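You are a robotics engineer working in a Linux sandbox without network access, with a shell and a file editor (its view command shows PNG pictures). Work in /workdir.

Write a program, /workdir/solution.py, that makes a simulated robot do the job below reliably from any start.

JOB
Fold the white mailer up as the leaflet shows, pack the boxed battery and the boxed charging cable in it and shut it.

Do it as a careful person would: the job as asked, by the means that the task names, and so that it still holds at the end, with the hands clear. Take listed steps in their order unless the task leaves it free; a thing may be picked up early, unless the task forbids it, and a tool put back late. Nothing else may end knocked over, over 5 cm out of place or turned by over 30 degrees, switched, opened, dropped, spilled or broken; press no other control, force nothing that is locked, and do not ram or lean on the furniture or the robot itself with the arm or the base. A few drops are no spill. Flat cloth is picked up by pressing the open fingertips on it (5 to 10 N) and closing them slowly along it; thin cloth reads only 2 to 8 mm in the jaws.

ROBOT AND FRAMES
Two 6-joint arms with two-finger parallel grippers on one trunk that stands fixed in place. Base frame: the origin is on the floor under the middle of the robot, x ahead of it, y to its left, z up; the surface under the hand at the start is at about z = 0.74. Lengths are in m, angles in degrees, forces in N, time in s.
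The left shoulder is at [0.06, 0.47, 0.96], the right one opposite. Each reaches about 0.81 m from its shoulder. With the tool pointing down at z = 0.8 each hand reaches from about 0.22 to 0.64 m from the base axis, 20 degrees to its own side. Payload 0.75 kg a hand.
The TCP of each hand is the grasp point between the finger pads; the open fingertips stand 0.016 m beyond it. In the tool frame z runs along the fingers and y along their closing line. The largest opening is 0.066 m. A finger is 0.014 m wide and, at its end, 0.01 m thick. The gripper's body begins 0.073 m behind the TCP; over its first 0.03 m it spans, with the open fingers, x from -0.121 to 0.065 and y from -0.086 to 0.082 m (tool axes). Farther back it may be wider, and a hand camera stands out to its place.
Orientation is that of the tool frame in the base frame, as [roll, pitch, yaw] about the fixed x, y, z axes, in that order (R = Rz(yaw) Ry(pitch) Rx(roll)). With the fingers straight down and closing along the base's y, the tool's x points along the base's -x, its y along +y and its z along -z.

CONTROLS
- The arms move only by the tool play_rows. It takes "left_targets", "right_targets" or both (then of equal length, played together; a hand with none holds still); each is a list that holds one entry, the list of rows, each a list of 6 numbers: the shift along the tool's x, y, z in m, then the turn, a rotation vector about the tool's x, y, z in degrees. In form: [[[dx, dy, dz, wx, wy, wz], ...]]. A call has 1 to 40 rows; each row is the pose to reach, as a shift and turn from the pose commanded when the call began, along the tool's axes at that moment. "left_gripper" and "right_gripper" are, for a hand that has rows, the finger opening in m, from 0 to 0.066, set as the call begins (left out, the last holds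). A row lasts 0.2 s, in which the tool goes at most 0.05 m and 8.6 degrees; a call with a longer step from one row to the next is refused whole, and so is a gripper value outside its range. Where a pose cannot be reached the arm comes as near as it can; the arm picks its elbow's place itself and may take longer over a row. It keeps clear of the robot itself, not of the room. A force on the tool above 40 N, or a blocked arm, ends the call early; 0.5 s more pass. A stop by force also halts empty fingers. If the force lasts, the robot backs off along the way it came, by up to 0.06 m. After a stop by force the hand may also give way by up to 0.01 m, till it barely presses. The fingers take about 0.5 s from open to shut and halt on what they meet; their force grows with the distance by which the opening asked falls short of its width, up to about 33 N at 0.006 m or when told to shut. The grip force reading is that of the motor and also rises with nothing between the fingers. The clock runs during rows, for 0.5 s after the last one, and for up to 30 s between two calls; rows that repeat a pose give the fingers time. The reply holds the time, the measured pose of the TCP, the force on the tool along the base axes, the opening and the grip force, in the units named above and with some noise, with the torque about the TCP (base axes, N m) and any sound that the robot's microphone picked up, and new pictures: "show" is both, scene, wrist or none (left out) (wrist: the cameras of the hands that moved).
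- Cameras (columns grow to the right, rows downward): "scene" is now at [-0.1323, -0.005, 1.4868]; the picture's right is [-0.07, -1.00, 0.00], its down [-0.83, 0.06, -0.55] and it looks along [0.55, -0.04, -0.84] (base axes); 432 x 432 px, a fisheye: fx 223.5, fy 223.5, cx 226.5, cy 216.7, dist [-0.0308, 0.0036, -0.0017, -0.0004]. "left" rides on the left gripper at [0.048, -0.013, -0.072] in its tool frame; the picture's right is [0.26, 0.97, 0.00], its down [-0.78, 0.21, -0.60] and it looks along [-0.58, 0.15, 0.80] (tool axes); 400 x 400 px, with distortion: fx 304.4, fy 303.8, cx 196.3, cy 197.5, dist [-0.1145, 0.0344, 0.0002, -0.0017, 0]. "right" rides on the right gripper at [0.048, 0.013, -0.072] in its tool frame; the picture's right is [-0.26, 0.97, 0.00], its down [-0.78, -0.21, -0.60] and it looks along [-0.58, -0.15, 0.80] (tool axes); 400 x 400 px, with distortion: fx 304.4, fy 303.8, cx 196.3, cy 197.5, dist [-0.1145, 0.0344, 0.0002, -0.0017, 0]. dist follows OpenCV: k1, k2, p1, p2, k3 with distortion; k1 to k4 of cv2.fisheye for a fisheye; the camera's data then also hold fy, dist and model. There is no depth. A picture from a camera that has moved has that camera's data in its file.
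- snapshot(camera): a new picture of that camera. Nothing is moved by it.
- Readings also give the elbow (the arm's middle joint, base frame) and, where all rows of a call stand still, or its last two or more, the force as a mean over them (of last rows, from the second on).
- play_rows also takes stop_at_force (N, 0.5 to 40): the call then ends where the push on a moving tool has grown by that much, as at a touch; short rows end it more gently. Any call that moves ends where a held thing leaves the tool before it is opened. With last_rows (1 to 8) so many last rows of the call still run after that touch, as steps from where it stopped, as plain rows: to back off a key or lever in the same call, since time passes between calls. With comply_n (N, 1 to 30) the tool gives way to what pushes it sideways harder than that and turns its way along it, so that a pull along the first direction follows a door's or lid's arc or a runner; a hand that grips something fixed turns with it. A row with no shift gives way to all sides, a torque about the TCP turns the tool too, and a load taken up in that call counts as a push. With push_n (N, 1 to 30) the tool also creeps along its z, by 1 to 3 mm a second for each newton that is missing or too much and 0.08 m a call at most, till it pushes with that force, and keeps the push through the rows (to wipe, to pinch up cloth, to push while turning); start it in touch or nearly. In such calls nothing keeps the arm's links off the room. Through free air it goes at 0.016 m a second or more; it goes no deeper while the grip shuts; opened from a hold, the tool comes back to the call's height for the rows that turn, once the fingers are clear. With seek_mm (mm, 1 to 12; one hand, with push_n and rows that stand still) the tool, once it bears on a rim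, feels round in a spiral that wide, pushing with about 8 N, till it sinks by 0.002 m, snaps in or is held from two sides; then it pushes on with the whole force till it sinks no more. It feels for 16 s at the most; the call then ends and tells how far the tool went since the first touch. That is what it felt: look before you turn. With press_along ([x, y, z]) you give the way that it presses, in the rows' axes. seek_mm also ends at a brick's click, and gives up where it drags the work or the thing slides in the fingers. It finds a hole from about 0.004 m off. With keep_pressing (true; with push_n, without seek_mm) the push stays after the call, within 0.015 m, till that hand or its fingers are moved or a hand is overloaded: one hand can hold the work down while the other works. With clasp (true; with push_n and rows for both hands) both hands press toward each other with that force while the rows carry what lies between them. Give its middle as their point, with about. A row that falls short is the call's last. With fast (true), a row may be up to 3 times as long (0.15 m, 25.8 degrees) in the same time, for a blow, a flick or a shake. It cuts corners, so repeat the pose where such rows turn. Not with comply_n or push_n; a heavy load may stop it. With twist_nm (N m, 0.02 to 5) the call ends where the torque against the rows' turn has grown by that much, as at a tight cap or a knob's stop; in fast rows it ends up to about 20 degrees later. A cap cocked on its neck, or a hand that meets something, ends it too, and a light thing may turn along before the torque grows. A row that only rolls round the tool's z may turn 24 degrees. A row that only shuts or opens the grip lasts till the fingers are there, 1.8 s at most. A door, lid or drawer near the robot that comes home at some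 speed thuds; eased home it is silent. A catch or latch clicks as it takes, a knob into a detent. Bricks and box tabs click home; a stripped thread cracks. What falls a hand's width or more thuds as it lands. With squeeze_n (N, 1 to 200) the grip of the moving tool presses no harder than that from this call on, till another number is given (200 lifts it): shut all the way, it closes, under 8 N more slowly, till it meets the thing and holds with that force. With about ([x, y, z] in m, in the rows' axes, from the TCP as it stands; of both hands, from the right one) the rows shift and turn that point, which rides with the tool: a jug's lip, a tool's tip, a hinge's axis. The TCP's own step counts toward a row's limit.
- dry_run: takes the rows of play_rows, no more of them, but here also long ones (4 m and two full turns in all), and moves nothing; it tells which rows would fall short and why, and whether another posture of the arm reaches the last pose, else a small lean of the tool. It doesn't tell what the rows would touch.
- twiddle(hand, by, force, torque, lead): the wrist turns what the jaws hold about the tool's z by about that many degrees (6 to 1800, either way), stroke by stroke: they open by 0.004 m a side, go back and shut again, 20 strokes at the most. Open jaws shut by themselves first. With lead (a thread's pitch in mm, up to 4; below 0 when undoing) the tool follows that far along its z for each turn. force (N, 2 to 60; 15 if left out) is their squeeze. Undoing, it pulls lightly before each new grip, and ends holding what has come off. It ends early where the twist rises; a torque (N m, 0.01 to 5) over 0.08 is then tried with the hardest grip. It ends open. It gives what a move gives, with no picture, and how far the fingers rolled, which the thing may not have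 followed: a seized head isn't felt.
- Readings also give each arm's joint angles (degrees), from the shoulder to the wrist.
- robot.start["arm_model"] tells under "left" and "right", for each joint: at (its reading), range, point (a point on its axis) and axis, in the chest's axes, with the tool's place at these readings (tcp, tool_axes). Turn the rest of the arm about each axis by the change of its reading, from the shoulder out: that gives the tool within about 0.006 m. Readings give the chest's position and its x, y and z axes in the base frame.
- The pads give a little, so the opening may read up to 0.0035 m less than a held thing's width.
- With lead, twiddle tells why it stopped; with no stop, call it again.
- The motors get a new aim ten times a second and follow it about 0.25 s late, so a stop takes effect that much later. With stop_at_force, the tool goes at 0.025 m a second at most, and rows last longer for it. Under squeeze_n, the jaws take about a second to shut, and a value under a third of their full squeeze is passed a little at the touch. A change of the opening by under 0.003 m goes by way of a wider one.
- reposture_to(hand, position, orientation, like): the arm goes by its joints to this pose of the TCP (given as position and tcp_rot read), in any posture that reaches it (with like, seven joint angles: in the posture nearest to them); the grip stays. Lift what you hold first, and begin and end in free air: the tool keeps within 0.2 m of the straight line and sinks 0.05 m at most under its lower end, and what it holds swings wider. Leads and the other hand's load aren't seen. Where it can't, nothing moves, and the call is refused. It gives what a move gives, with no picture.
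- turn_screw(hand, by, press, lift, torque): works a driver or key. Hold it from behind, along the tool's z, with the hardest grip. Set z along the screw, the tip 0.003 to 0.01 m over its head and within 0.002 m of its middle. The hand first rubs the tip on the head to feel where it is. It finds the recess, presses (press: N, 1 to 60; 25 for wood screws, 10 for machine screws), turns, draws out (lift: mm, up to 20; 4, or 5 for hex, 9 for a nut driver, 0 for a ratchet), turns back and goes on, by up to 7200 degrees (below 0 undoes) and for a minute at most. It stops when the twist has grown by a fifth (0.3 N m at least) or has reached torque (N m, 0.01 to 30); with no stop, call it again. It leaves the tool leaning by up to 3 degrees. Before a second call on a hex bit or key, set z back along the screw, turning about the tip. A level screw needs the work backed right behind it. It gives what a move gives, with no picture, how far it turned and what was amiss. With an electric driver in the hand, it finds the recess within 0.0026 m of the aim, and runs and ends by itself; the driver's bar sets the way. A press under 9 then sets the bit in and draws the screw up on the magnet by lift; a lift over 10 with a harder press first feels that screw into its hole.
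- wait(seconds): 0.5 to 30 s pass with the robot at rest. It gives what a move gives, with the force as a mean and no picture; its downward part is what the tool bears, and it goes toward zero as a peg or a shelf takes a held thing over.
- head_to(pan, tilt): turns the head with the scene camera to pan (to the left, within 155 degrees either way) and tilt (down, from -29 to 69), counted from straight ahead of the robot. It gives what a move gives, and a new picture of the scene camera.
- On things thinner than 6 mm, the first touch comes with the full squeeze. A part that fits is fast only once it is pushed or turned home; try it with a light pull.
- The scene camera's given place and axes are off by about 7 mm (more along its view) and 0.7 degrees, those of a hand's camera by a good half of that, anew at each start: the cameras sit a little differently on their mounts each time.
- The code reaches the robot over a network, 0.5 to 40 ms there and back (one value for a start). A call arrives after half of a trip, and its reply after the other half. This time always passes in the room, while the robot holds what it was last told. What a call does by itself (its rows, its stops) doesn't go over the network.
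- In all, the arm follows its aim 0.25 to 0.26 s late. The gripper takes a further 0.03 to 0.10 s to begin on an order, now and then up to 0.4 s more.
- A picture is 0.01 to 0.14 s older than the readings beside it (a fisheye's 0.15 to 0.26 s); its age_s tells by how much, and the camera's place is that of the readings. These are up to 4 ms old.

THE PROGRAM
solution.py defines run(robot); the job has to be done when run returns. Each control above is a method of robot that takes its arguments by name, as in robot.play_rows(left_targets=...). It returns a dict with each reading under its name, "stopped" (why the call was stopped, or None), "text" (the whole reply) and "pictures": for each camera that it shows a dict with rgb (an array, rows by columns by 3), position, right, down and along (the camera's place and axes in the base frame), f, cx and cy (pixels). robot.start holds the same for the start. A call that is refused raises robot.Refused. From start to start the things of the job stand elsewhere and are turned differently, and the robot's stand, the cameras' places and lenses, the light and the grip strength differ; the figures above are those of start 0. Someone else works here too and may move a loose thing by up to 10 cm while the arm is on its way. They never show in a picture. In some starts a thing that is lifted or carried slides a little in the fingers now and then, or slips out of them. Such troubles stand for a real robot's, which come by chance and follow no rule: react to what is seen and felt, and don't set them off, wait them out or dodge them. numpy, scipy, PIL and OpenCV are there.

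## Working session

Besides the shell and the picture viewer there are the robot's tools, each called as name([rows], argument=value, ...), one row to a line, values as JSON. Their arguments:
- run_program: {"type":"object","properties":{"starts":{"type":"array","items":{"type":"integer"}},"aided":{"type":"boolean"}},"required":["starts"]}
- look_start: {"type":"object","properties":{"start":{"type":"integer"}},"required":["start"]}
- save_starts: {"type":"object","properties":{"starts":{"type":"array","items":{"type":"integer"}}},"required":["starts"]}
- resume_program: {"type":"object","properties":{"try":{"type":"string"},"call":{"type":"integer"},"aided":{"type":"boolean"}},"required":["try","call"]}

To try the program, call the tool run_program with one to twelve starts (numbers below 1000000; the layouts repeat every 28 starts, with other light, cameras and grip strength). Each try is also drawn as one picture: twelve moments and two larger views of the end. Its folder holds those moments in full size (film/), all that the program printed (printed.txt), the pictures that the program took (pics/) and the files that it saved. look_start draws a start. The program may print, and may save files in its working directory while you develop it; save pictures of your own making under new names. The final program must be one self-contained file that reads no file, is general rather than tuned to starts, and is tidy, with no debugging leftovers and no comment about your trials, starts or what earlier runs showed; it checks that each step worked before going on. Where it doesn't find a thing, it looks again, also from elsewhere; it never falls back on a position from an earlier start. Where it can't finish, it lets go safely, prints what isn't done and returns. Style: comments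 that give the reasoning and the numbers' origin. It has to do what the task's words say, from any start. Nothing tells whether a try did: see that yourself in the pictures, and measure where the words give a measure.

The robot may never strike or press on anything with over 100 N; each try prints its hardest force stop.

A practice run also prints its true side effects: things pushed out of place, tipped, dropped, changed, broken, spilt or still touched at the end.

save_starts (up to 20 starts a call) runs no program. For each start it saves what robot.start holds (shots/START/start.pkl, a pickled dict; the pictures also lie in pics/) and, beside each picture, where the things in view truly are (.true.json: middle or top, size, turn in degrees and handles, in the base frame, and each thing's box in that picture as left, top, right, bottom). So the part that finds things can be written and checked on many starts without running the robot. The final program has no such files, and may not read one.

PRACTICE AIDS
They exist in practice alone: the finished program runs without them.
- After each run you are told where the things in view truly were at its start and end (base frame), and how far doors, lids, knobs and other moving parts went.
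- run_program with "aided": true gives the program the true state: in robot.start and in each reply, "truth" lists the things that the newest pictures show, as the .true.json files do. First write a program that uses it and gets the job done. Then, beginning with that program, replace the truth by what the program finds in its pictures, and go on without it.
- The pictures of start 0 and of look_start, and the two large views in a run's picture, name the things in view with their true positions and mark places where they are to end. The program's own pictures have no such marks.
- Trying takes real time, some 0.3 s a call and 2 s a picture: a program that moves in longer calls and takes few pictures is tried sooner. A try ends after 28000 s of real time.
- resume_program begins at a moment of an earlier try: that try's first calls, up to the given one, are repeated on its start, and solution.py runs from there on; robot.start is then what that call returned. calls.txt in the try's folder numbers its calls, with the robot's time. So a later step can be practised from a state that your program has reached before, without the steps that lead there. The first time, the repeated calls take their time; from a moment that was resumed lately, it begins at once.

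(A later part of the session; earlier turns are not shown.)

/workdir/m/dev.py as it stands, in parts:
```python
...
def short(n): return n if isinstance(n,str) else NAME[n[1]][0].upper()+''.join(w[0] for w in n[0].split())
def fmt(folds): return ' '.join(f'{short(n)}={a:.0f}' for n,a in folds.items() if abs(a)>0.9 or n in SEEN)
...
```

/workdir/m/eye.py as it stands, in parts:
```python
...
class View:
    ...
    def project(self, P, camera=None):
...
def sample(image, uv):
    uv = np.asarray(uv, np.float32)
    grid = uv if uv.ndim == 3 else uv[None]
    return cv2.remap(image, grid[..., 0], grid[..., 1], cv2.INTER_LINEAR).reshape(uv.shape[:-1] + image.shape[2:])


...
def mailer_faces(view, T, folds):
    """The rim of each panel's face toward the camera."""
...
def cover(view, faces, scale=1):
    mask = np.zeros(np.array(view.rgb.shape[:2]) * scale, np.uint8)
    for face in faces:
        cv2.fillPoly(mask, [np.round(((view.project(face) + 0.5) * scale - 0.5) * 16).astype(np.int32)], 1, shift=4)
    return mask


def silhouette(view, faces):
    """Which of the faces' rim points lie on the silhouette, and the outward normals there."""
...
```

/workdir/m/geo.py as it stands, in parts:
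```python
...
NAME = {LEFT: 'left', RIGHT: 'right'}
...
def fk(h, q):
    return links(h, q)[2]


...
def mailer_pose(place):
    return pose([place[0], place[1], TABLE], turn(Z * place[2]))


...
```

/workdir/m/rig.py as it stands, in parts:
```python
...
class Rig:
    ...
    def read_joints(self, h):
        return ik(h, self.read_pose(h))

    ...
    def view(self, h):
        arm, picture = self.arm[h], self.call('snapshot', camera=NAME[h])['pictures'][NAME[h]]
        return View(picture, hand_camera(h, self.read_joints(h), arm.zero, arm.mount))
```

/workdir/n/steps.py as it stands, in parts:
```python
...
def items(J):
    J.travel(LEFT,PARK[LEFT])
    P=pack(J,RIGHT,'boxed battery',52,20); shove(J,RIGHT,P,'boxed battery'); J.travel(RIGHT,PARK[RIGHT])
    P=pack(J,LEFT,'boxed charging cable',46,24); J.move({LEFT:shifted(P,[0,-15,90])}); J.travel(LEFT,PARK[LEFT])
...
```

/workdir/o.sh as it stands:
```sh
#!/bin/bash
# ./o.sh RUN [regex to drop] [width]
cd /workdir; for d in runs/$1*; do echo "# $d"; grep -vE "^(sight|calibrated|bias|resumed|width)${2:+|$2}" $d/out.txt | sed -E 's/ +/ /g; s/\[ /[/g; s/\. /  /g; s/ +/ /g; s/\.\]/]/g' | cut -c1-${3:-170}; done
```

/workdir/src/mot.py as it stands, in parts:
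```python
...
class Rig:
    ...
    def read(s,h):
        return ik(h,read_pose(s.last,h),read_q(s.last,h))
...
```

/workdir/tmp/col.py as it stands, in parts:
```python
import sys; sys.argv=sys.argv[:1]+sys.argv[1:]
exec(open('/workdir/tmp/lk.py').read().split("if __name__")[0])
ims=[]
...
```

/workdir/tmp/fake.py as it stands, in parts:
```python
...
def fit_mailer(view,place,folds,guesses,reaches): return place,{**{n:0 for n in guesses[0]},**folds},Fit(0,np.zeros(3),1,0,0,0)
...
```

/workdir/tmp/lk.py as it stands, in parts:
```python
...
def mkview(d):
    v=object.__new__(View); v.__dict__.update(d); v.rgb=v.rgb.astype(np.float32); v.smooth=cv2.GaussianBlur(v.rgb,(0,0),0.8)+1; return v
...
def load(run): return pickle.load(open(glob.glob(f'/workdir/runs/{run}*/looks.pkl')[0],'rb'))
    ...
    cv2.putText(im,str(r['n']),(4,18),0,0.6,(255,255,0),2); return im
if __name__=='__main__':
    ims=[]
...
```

View /workdir/tmp/a.png

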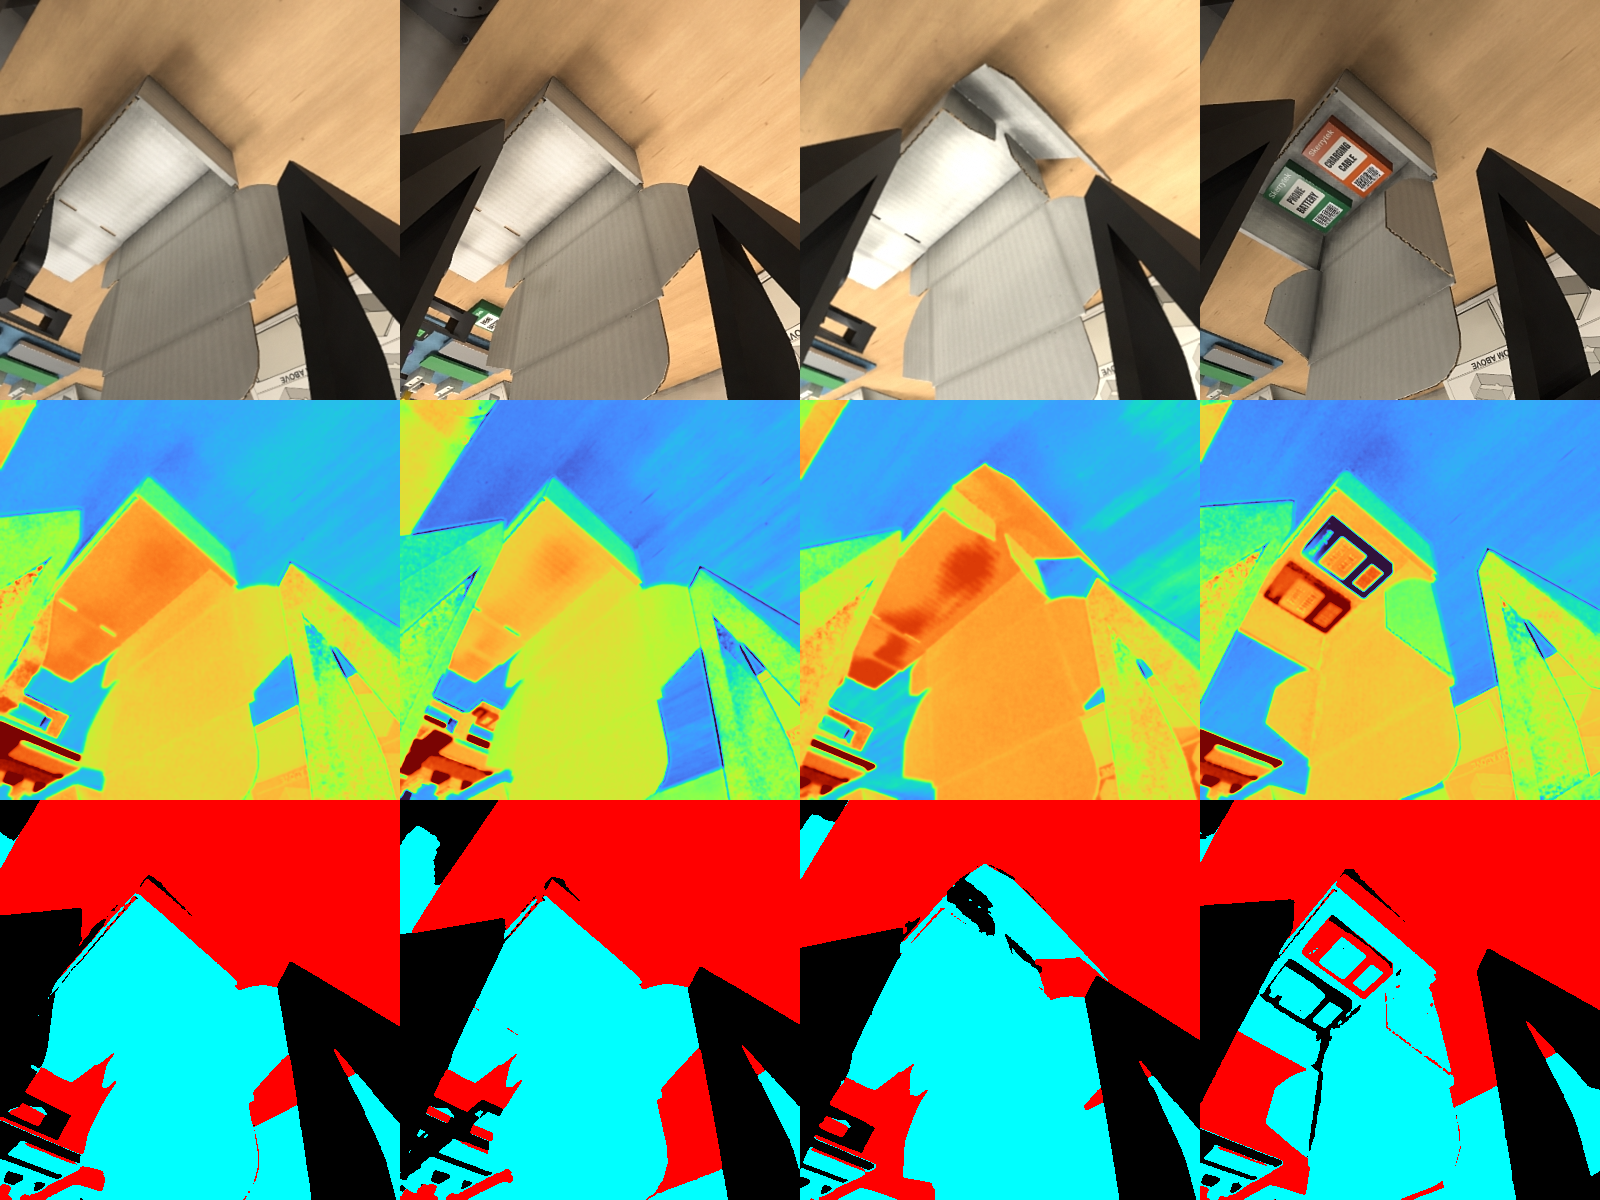

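```bash
cd /workdir; export OMP_NUM_THREADS=1; ./o.sh 074_start4 | tail -22; cat > tmp/hist.py <<'E'
exec(open('/workdir/tmp/lk.py').read().split("if __name__")[0])
ims=[]
for a in sys.argv[1:]:
    run,ns=a.split(':')
    for r in load(run):
        if str(r['n']) in ns.split(','):
            v=mkview(r['view']); R,G,B=np.moveaxis(v.smooth,-1,0)
            m=cover(v,mailer_faces(v,mailer_pose(r['tplace']),r['folds']))
            ins=cv2.erode(m,np.ones((5,5)))>0; out=(cv2.dilate(m,np.ones((61,61)))>0)&~(cv2.dilate(m,np.ones((5,5)))>0)
            im=np.zeros((400,400,3),np.uint8)
            for k,s in ((1,ins),(2,out)):
                H=np.histogram2d(1.1-(B/R)[s],R[s],(200,200),((0,0.8),(0,260)))[0]
                im[...,k]=cv2.resize(np.uint8(np.clip(np.log1p(H)*60,0,255)),(400,400),interpolation=0)
            cv2.putText(im,a[4:],(4,18),0,0.5,(255,255,255),1); ims.append(im)
c=4; ims+=[ims[0]*0]*(-len(ims)%c)
cv2.imwrite('tmp/a.png',np.vstack([np.hstack(ims[i:i+c]) for i in range(0,len(ims),c)]))
E
python3 tmp/hist.py 074_start12:208,211 074_start11:217,220 074_start9:407 074_start16:428 074_start4:170,173
```

```text
L 62 share 0.99 n 158 doubt 0.4 moved [-0 1 0.8] err [0.2 -0.7 -0.7] front=0/1
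T 69 pass1 front sink 2.4 off [-0 0.3 0.5] [1 -9 -2] front=33
T 75 front peak off [0.5 -0.3 0.2] [3 -2 3] front=148 Lfe=-23 Rfe=-23
L 82 share 0.93 n 122 doubt 0.7 moved [-0 -0.6 0.5] err [0.6 -0.9 -0.8] front=87/96
== 3 back ear call 82 t 210.0 real 335
T 89 pass1 ('back ear', -1) sink 0.6 off [-0.1 0.6 0.4] [-7 1 -1] front=87 Lbe=34 Rfe=-9
L 99 share 0.91 n 120 doubt 0.7 moved [-0.1 0.3 0.6] err [0.1 -0.9 -0.7] front=86/96 Lbe=62/62
== 4 back wall call 101 t 250.2 real 416
T 111 pinch w1.4 off [-0 1.7 0.4] [-1 -1 -0] Lbe=61
T 116 back peak off [-4.5 1.8 2.1] [-1 -2 -0] tilt 1 back=150 Lfe=-9 Lbe=-72 Rbe=-21 Ro=-3 Ri=2
L 127 share 0.78 n 125 doubt 0.5 moved [-3.8 2.4 1.3] err [0.2 -0.7 -0.4] front=86/96 back=87/87
== 5 left side call 127 t 317.8 real 550
T 133 pinch w1.8 off [3.5 1.4 0.4] [-0 0 0] front=89 back=86 Rbe=-9 Ro=0
L 137 share 0.80 n 123 doubt 0.5 moved [-0.1 -0.4 0.3] err [-0 -0.2 -0.6] Lo=nan/0 Lt=nan/0 Li=nan/0
T 144 peak ('back ear', -1) off [-0.6 0 0.7] [-1 1 -1] tilt 2 front=87 back=83 Lbe=147
T 152 peak ('front ear', -1) off [0.1 1 0.8] [-2 0 -3] tilt 3 back=81 Lfe=148 Lbe=86 Ri=0
T 160 pass1 ('inner', -1) sink 0.6 off [2.1 -0.3 1.5] [-5 2 -1] tilt 3 Lt=15 Li=24
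T 166 side peak off [0.9 -0.3 0.9] [1 2 2] tilt 3 Lfe=96 Lo=91 Lt=24 Li=35
L 171 share 0.53 n 78 doubt 1.2 moved [1.1 0.2 0.7] err [2.2 0.9 -0.5] Lo=nan/48 Lt=11/3 Li=17/34
L 174 share 0.57 n 90 doubt 1.4 moved [1.1 0.3 0.8] err [1.1 -2.9 -0.7] Lo=nan/50 Lt=nan/55 Li=17/60
L 178 share 0.54 n 82 doubt 1.4 moved [-2.8 3.2 0 ] err [2.1 -8.1 -0.7] back=81/78 Lo=nan/41 Lt=nan/3 Li=17/33
FAIL Failed('the mailer does not look as it should') ['<lambda>:1434', 'fold_side:1183', 'look:899']
```

View /workdir/tmp/a.png

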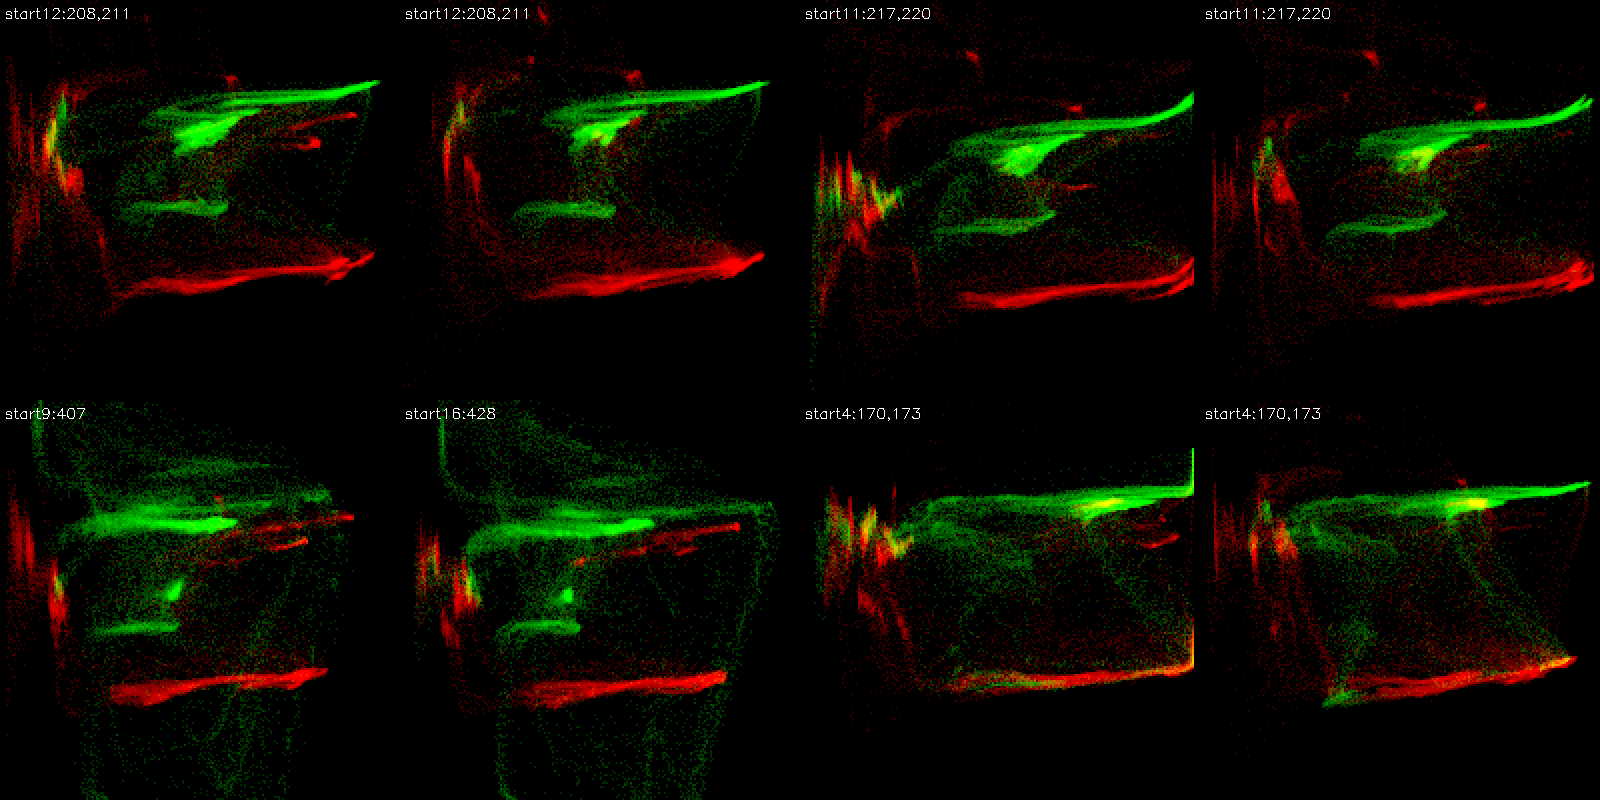

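```bash
cd /workdir; export OMP_NUM_THREADS=1; grep -c tilt runs/074*/out.txt; cat > tmp/hz.py <<'E'
exec(open('/workdir/tmp/lk.py').read().split("if __name__")[0])
run,h,a,b=sys.argv[1],int(sys.argv[2]),int(sys.argv[3]),int(sys.argv[4])
for e in pickle.load(open(glob.glob(f'/workdir/runs/{run}*/log.pkl')[0],'rb')):
    if a<=e['n']<=b and 'left_position' in e['r']:
        rig=object.__new__(Rig); rig.last=e['r']; A=e['arm'][h]; q=rig.read_joints(h)
        print(e['n'],e['name'][:5],e['r']['time_s'],(fk(h,q)[:3,3]-fk(h,A['q'])[:3,3]),((q-A['q'])*10).round(),A['lag'],np.array(e['r'][NAME[h]+'_wrist_force']))
E
python3 tmp/hz.py 074_start4 1 128 178 | awk 'NR<8||NR%4==0';  python3 tmp/hz.py 074_start12 1 134 208 | awk 'NR<8||NR%6==0'
```

```text
runs/074_start0/out.txt:0
runs/074_start11/out.txt:1
runs/074_start12/out.txt:1
runs/074_start16/out.txt:1
runs/074_start2/out.txt:0
runs/074_start3/out.txt:0
runs/074_start4/out.txt:5
runs/074_start9/out.txt:1
128 play_ 319.3 [-3.6 -1.3  0.8] [-1. -7.  4. -0.  4. -0.] [-1. -1.  1. -1.  1. -1.] [10.4  3.8  2.8]
129 play_ 323.7 [-1.4 -1.2 -2.6] [ 0.  2.  2.  3. -0. -4.] [ 1.  1. -1.  1. -1.  1.] [ -7.  -10.6   4.6]
130 play_ 325.8 [-1.1 -1.3 -1.2] [-0.  0.  3.  3. -0. -3.] [ 1.  1. -1.  1. -1. -1.] [ -6.  -11.    7.1]
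131 play_ 327.5 [-0.6  0.2 -0.6] [ 2. -0.  2.  5. -5. -6.] [ 1.  1. -1.  1. -1. -1.] [-3.5 -6.2  6. ]
134 play_ 328.9 [ 0.7 -1.   0.6] [-1. -2.  3.  3. -2. -4.] [ 1. -1.  1.  1. -1. -1.] [ 9.9 10.3 -7.3]
135 play_ 330.1 [ 0.5 -1.1  0.7] [-1. -2.  3.  4. -3. -5.] [ 1. -1.  1.  1. -1. -1.] [ 9.8 10.6 -6.5]
138 play_ 331.8 [ 0.3 -1.2  0.8] [-1. -3.  4.  4. -3. -5.] [ 1. -1.  1.  1. -1. -1.] [ 8.   9.1 -8.1]
139 play_ 339.8 [-0.2 -1.4  1.5] [-0. -5.  6.  6. -4. -8.] [ 1. -1.  1.  1. -1. -1.] [ 4.7  5.7 -6. ]
146 play_ 356.3 [-0.2 -1.1  3.9] [ 0. -8.  7.  6. -4. -7.] [ 1. -1.  1.  1. -1. -1.] [ 2.1  3.2 -4.1]
153 play_ 375.2 [ 0.1 -0.3  5.8] [  0. -10.   7.   6.  -4.  -6.] [ 1. -1.  1.  1. -1. -1.] [ 1.8  1.7 -2.5]
157 play_ 384.0 [ 0.5 -0.   6.7] [  0. -12.   7.   6.  -5.  -6.] [ 1. -1.  1.  1. -1. -1.] [ 1.8  1.2 -1.8]
163 play_ 400.0 [ 0.7 -0.6  6.9] [ -0. -12.   8.   7.  -4.  -9.] [ 1. -1.  1.  1. -1. -1.] [ 0.5  0.4 -2.6]
169 play_ 415.0 [ 0.8 -0.2  8. ] [  0. -14.   8.   6.  -5.  -8.] [ 1. -1.  1.  1. -1. -1.] [ 0.3  0.9 -1.5]
135 play_ 339.1 [ 0.4 -1.   4.3] [-2. -6. -3. -1.  3. -2.] [-1. -1. -1. -1.  1. -1.] [ 4.5  1.8 -3.4]
136 play_ 343.4 [-1.8 -0.2 -0.2] [ 3. -2.  4.  4. -5. -2.] [ 1.  1. -1.  1. -1.  1.] [ -5.2 -10.    4.1]
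137 play_ 345.5 [-1.  -1.1 -0.6] [ 0. -1.  2. -1. -0.  3.] [ 1.  1. -1.  1. -1. -1.] [ -6.9 -10.3   6.3]
138 play_ 347.2 [-0.3  0.5 -0.1] [ 2. -0.  2.  5. -6. -3.] [ 1.  1. -1.  1. -1. -1.] [-3.8 -7.2  5. ]
141 play_ 348.4 [-1.2 -0.5 -0.3] [-0. -0.  2.  7.  2. -8.] [-1.   1.  -1.  -1.   1.  -0.9] [ -9.9 -11.7   5.9]
142 play_ 349.6 [-0.9 -0.3 -0.2] [-1.  0.  1.  5.  2. -7.] [-1.   1.  -1.  -1.   1.  -0.9] [ -8.9 -10.2   6. ]
145 play_ 351.3 [-0.7  0.  -0.2] [-1.  0. -0.  5.  2. -6.] [-1.   1.  -1.  -1.   1.  -0.9] [-7.7 -9.2  6. ]
153 play_ 375.4 [ 0.8  1.2 -0.2] [-2.  3. -4.  5.  5. -8.] [-1.   1.  -1.  -1.   1.  -0.9] [-2.8 -2.5  5.9]
162 play_ 399.5 [ 1.3  1.5 -0.2] [-2.  3. -5.  3.  4. -4.] [-1.   1.  -1.  -1.   1.  -0.9] [-0.7 -0.3  4.4]
170 play_ 418.8 [ 1.7  1.2 -0.3] [-3.  3. -5.  4.  4. -4.] [-1.   1.  -1.  -1.   1.  -0.9] [-0.9 -1.8  4.5]
180 play_ 440.1 [ 1.7  1.4 -0.3] [-2.  3. -4.  7.  3. -8.] [-1.   1.  -1.  -1.   1.  -0.9] [ 0.4 -1.1  4.9]
186 play_ 460.8 [ 1.7  1.5 -0.3] [-3.  3. -5.  7.  4. -9.] [-1.   1.  -1.  -1.   1.  -0.9] [-0.5 -1.5  4.9]
194 play_ 478.7 [1.5 1.6 0. ] [-2.  3. -4.  6.  3. -8.] [-1.   1.  -1.  -1.   1.  -0.9] [-0.9 -0.6  3.7]
204 play_ 492.8 [1.8 1.9 0. ] [-2.  3. -5.  5.  3. -6.] [-1.   1.  -1.  -1.   1.  -0.9] [0.  0.2 3.3]
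```

```bash
cd /workdir; export OMP_NUM_THREADS=1
cat > tmp/evl.py <<'E'
# tmp/evl.py [patch.py] [-v]: the tracker on all recorded looks
exec(open('/workdir/tmp/lk.py').read().split("if __name__")[0])
for a in sys.argv[1:]:
    if a.endswith('.py'): exec(open(a).read())
pat=[a for a in sys.argv[1:] if a[0]=='0'] or ['07[2-9]','08','09']
rows=[]
for d in sorted(sum([glob.glob(f'/workdir/runs/{p}*/looks.pkl') for p in pat],[])):
    for r in pickle.load(open(d,'rb')):
        if r['kind']!='look' or r.get('tplace') is None: continue
        v=mkview(r['view']); f=fit_mailer(v,r['place'],r['folds'],r['guesses'],(24,12,6,3))
        name=d.split('/')[3]+':'+str(r['n'])
        if not f: print(name,'none'); continue
        e=f[0]-r['tplace']; de={n:(r['tfolds'].get(n,np.nan),a) for n,a in f[1].items() if abs(a-r['tfolds'].get(n,a))>8}
        rows.append((r['h'],f[2].share,*e))
        if '-v' in sys.argv or f[2].share<0.72 or abs(e[:2]).max()>2.5 or abs(e[2])>1.6:
            print(name,r['h'],f'share {f[2].share:.2f} n {len(f[2].index)} doubt {max(f[2].doubt[:3]):.1f}',e,' '.join(f'{short(n)}={t:.0f}/{a:.0f}' for n,(t,a) in de.items()))
R=np.array(rows)
for h in (-1,1): s=R[R[:,0]==h]; print(h,len(s),'share',np.percentile(s[:,1],[5,25,50]).round(2).tolist(),'med err',np.median(abs(s[:,2:]),0).round(2).tolist(),'90%',np.percentile(abs(s[:,2:]),90,0).round(2).tolist())
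E
cat > tmp/p1.py <<'E'
def card_colour(view, faces):
    red, _, blue = np.moveaxis(view.smooth, -1, 0)
    around = cv2.dilate(cover(view, faces), np.ones((41, 41))) > 0
    light = red / np.percentile(red[around], 95)
    lit = light > 0.3
    wood, card = np.percentile((blue / red)[around & lit], [12, 80])
    score = blue - (wood + 0.02 + 0.12 * light) * red
    return np.dstack([score, lit & (score > 0) & (blue / red < card + 0.2), lit & (score < 0)]).astype(np.float32)
E
(time python3 tmp/evl.py > tmp/e0.txt) 2>&1 | grep real & python3 tmp/evl.py tmp/p1.py > tmp/e1.txt; wait; tail -2 tmp/e0.txt; wc -l tmp/e0.txt; cat tmp/e1.txt
```

```text
real	0m20.066s
-1 78 share [0.48, 0.65, 0.79] med err [0.94, 0.46, 0.55] 90% [2.15, 1.68, 0.89]
1 22 share [0.66, 0.81, 0.88] med err [0.39, 0.85, 0.44] 90% [0.83, 1.62, 0.67]
33 tmp/e0.txt
072_start5:166 -1 share 0.67 n 88 doubt 0.7 [ 0.3 -1.1 -0.9] Lo=45/90 Lt=1/90 Li=32/90
072_start5:218 1 share 0.67 n 88 doubt 1.1 [ 0.4 -0.3 -0.4] Ro=49/90 Rt=8/90 Ri=14/90
072_start5:248 -1 share 0.04 n 6 doubt 3.8 [ -30.9 -234.8   12. ] Ro=22/49
073_start1:245 1 share 0.18 n 25 doubt 1.8 [ 4.5 18.2  1.3] Ro=49/90 Rt=8/90 Ri=15/90
074_start11:142 -1 share 0.71 n 125 doubt 0.5 [ 0.5  0.3 -1. ] 
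074_start11:217 -1 share 0.71 n 94 doubt 0.5 [ 1.1 -1.5 -0.9] Li=109/90
074_start11:220 -1 share 0.67 n 132 doubt 0.5 [ 0.8 -1.9 -0.9] Li=109/90
074_start16:225 -1 share 0.67 n 85 doubt 0.8 [ 0.  -0.6 -0.1] Li=108/90
074_start16:235 -1 share 0.62 n 85 doubt 1.0 [ 1.3 -0.8 -0.4] Li=108/90
074_start16:348 -1 share 0.69 n 84 doubt 0.9 [ 1.8 -0.4 -0.8] 
074_start16:401 -1 share 0.63 n 74 doubt 0.9 [ 2.5 -1.1  0.1] 
074_start16:428 -1 share 0.68 n 84 doubt 0.8 [ 1.3 -0.7 -0.6] Lw=96/61
074_start16:452 -1 share 0.72 n 93 doubt 0.9 [ 1.6 -0.1 -1.7] Lw=96/61
074_start4:170 -1 share 0.53 n 81 doubt 1.1 [ 1.5 -0.1 -0.3] Lo=91/47 Li=17/34
074_start4:173 -1 share 0.56 n 102 doubt 1.2 [ 0.9  0.7 -0.7] Lo=91/49 Lt=11/55 Li=17/60
074_start4:177 -1 share 0.46 n 72 doubt 1.3 [ 2.4 -3.2 -0.7] Lo=91/41 Li=17/35
074_start9:170 -1 share 0.67 n 107 doubt 0.7 [-1.5  0.1  0.1] Lo=90/60 Lt=17/0 Li=17/0
074_start9:204 -1 share 0.71 n 103 doubt 0.6 [-1.  -0.7 -0.3] 
-1 78 share [0.62, 0.75, 0.84] med err [0.81, 0.55, 0.57] 90% [1.54, 1.35, 0.92]
1 22 share [0.67, 0.79, 0.88] med err [0.37, 0.85, 0.4] 90% [0.85, 1.71, 0.68]
```

```bash
cd /workdir; export OMP_NUM_THREADS=1; cat > tmp/lk2.py <<'E'
# like lk.py but enlarged; good edge points green, expected-but-missed red. args: [patch.py] RUN:n,n
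exec(open('/workdir/tmp/lk.py').read().split("if __name__")[0])
for a in sys.argv[1:]:
    if a.endswith('.py'): exec(open(a).read())
ims=[]; S=1.3
for a in sys.argv[1:]:
    if a.endswith('.py'): continue
    run,ns=a.split(':')
    for r in load(run):
        if str(r['n']) in ns.split(',') and r['kind']=='look':
            v=mkview(r['view']); f=fit_mailer(v,r['place'],r['folds'],r['guesses'],(24,12,6,3))
            im=cv2.resize(np.uint8(255*(v.rgb/255)**0.7),None,fx=S,fy=S,interpolation=cv2.INTER_CUBIC)
            if f:
                faces=mailer_faces(v,mailer_pose(f[0]),f[1]); idx,nr=silhouette(v,faces); uv=v.project(np.concatenate(faces)[idx])
                col=card_colour(v,faces); ex=sample(col,uv-3*nr)[:,1:].sum(1)*sample(col,uv+3*nr)[:,1:].sum(1)>0.5
                for i,p,e in zip(idx,uv,ex): cv2.circle(im,np.int32(((p+.5)*S-.5)*16).tolist(),24,(0,200,0) if i in f[2].index else (255,0,0) if e else (0,0,255),-1,cv2.LINE_AA,4)
                print(a[:11],r['n'],round(f[2].share,2),fmt(f[1]))
            cv2.putText(im,str(r['n']),(4,18),0,0.6,(255,255,0),2); ims.append(im)
c=3; ims+=[ims[0]*0]*(-len(ims)%c)
cv2.imwrite('/workdir/tmp/a.png',np.vstack([np.hstack(ims[i:i+c]) for i in range(0,len(ims),c)])[...,::-1])
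E
python3 tmp/lk2.py tmp/p1.py 074_start16:235,401,428 074_start9:170 074_start11:220 074_start4:81
```

```text
074_start16 235 0.62 front=90 Lbe=90 back=87 Lo=90 Lt=90 Li=90 Lfe=90
074_start16 401 0.63 front=88 Lbe=90 back=87 Lo=90 Lt=90 Li=90 Lfe=90 Ro=90 Rt=90 Ri=90 Rbe=90 Rfe=90 Rw=92 Lw=1
074_start16 428 0.68 front=90 Lbe=90 back=85 Lo=90 Lt=90 Li=90 Lfe=90 Ro=90 Rt=90 Ri=90 Rbe=90 Rfe=90 Rw=93 Lw=61
074_start9: 170 0.67 front=89 Lbe=88 back=81 Lo=60 Lfe=88
074_start11 220 0.67 front=89 Lbe=88 back=86 Lo=90 Lt=90 Li=90 Lfe=88
074_start4: 81 0.96 front=96
```

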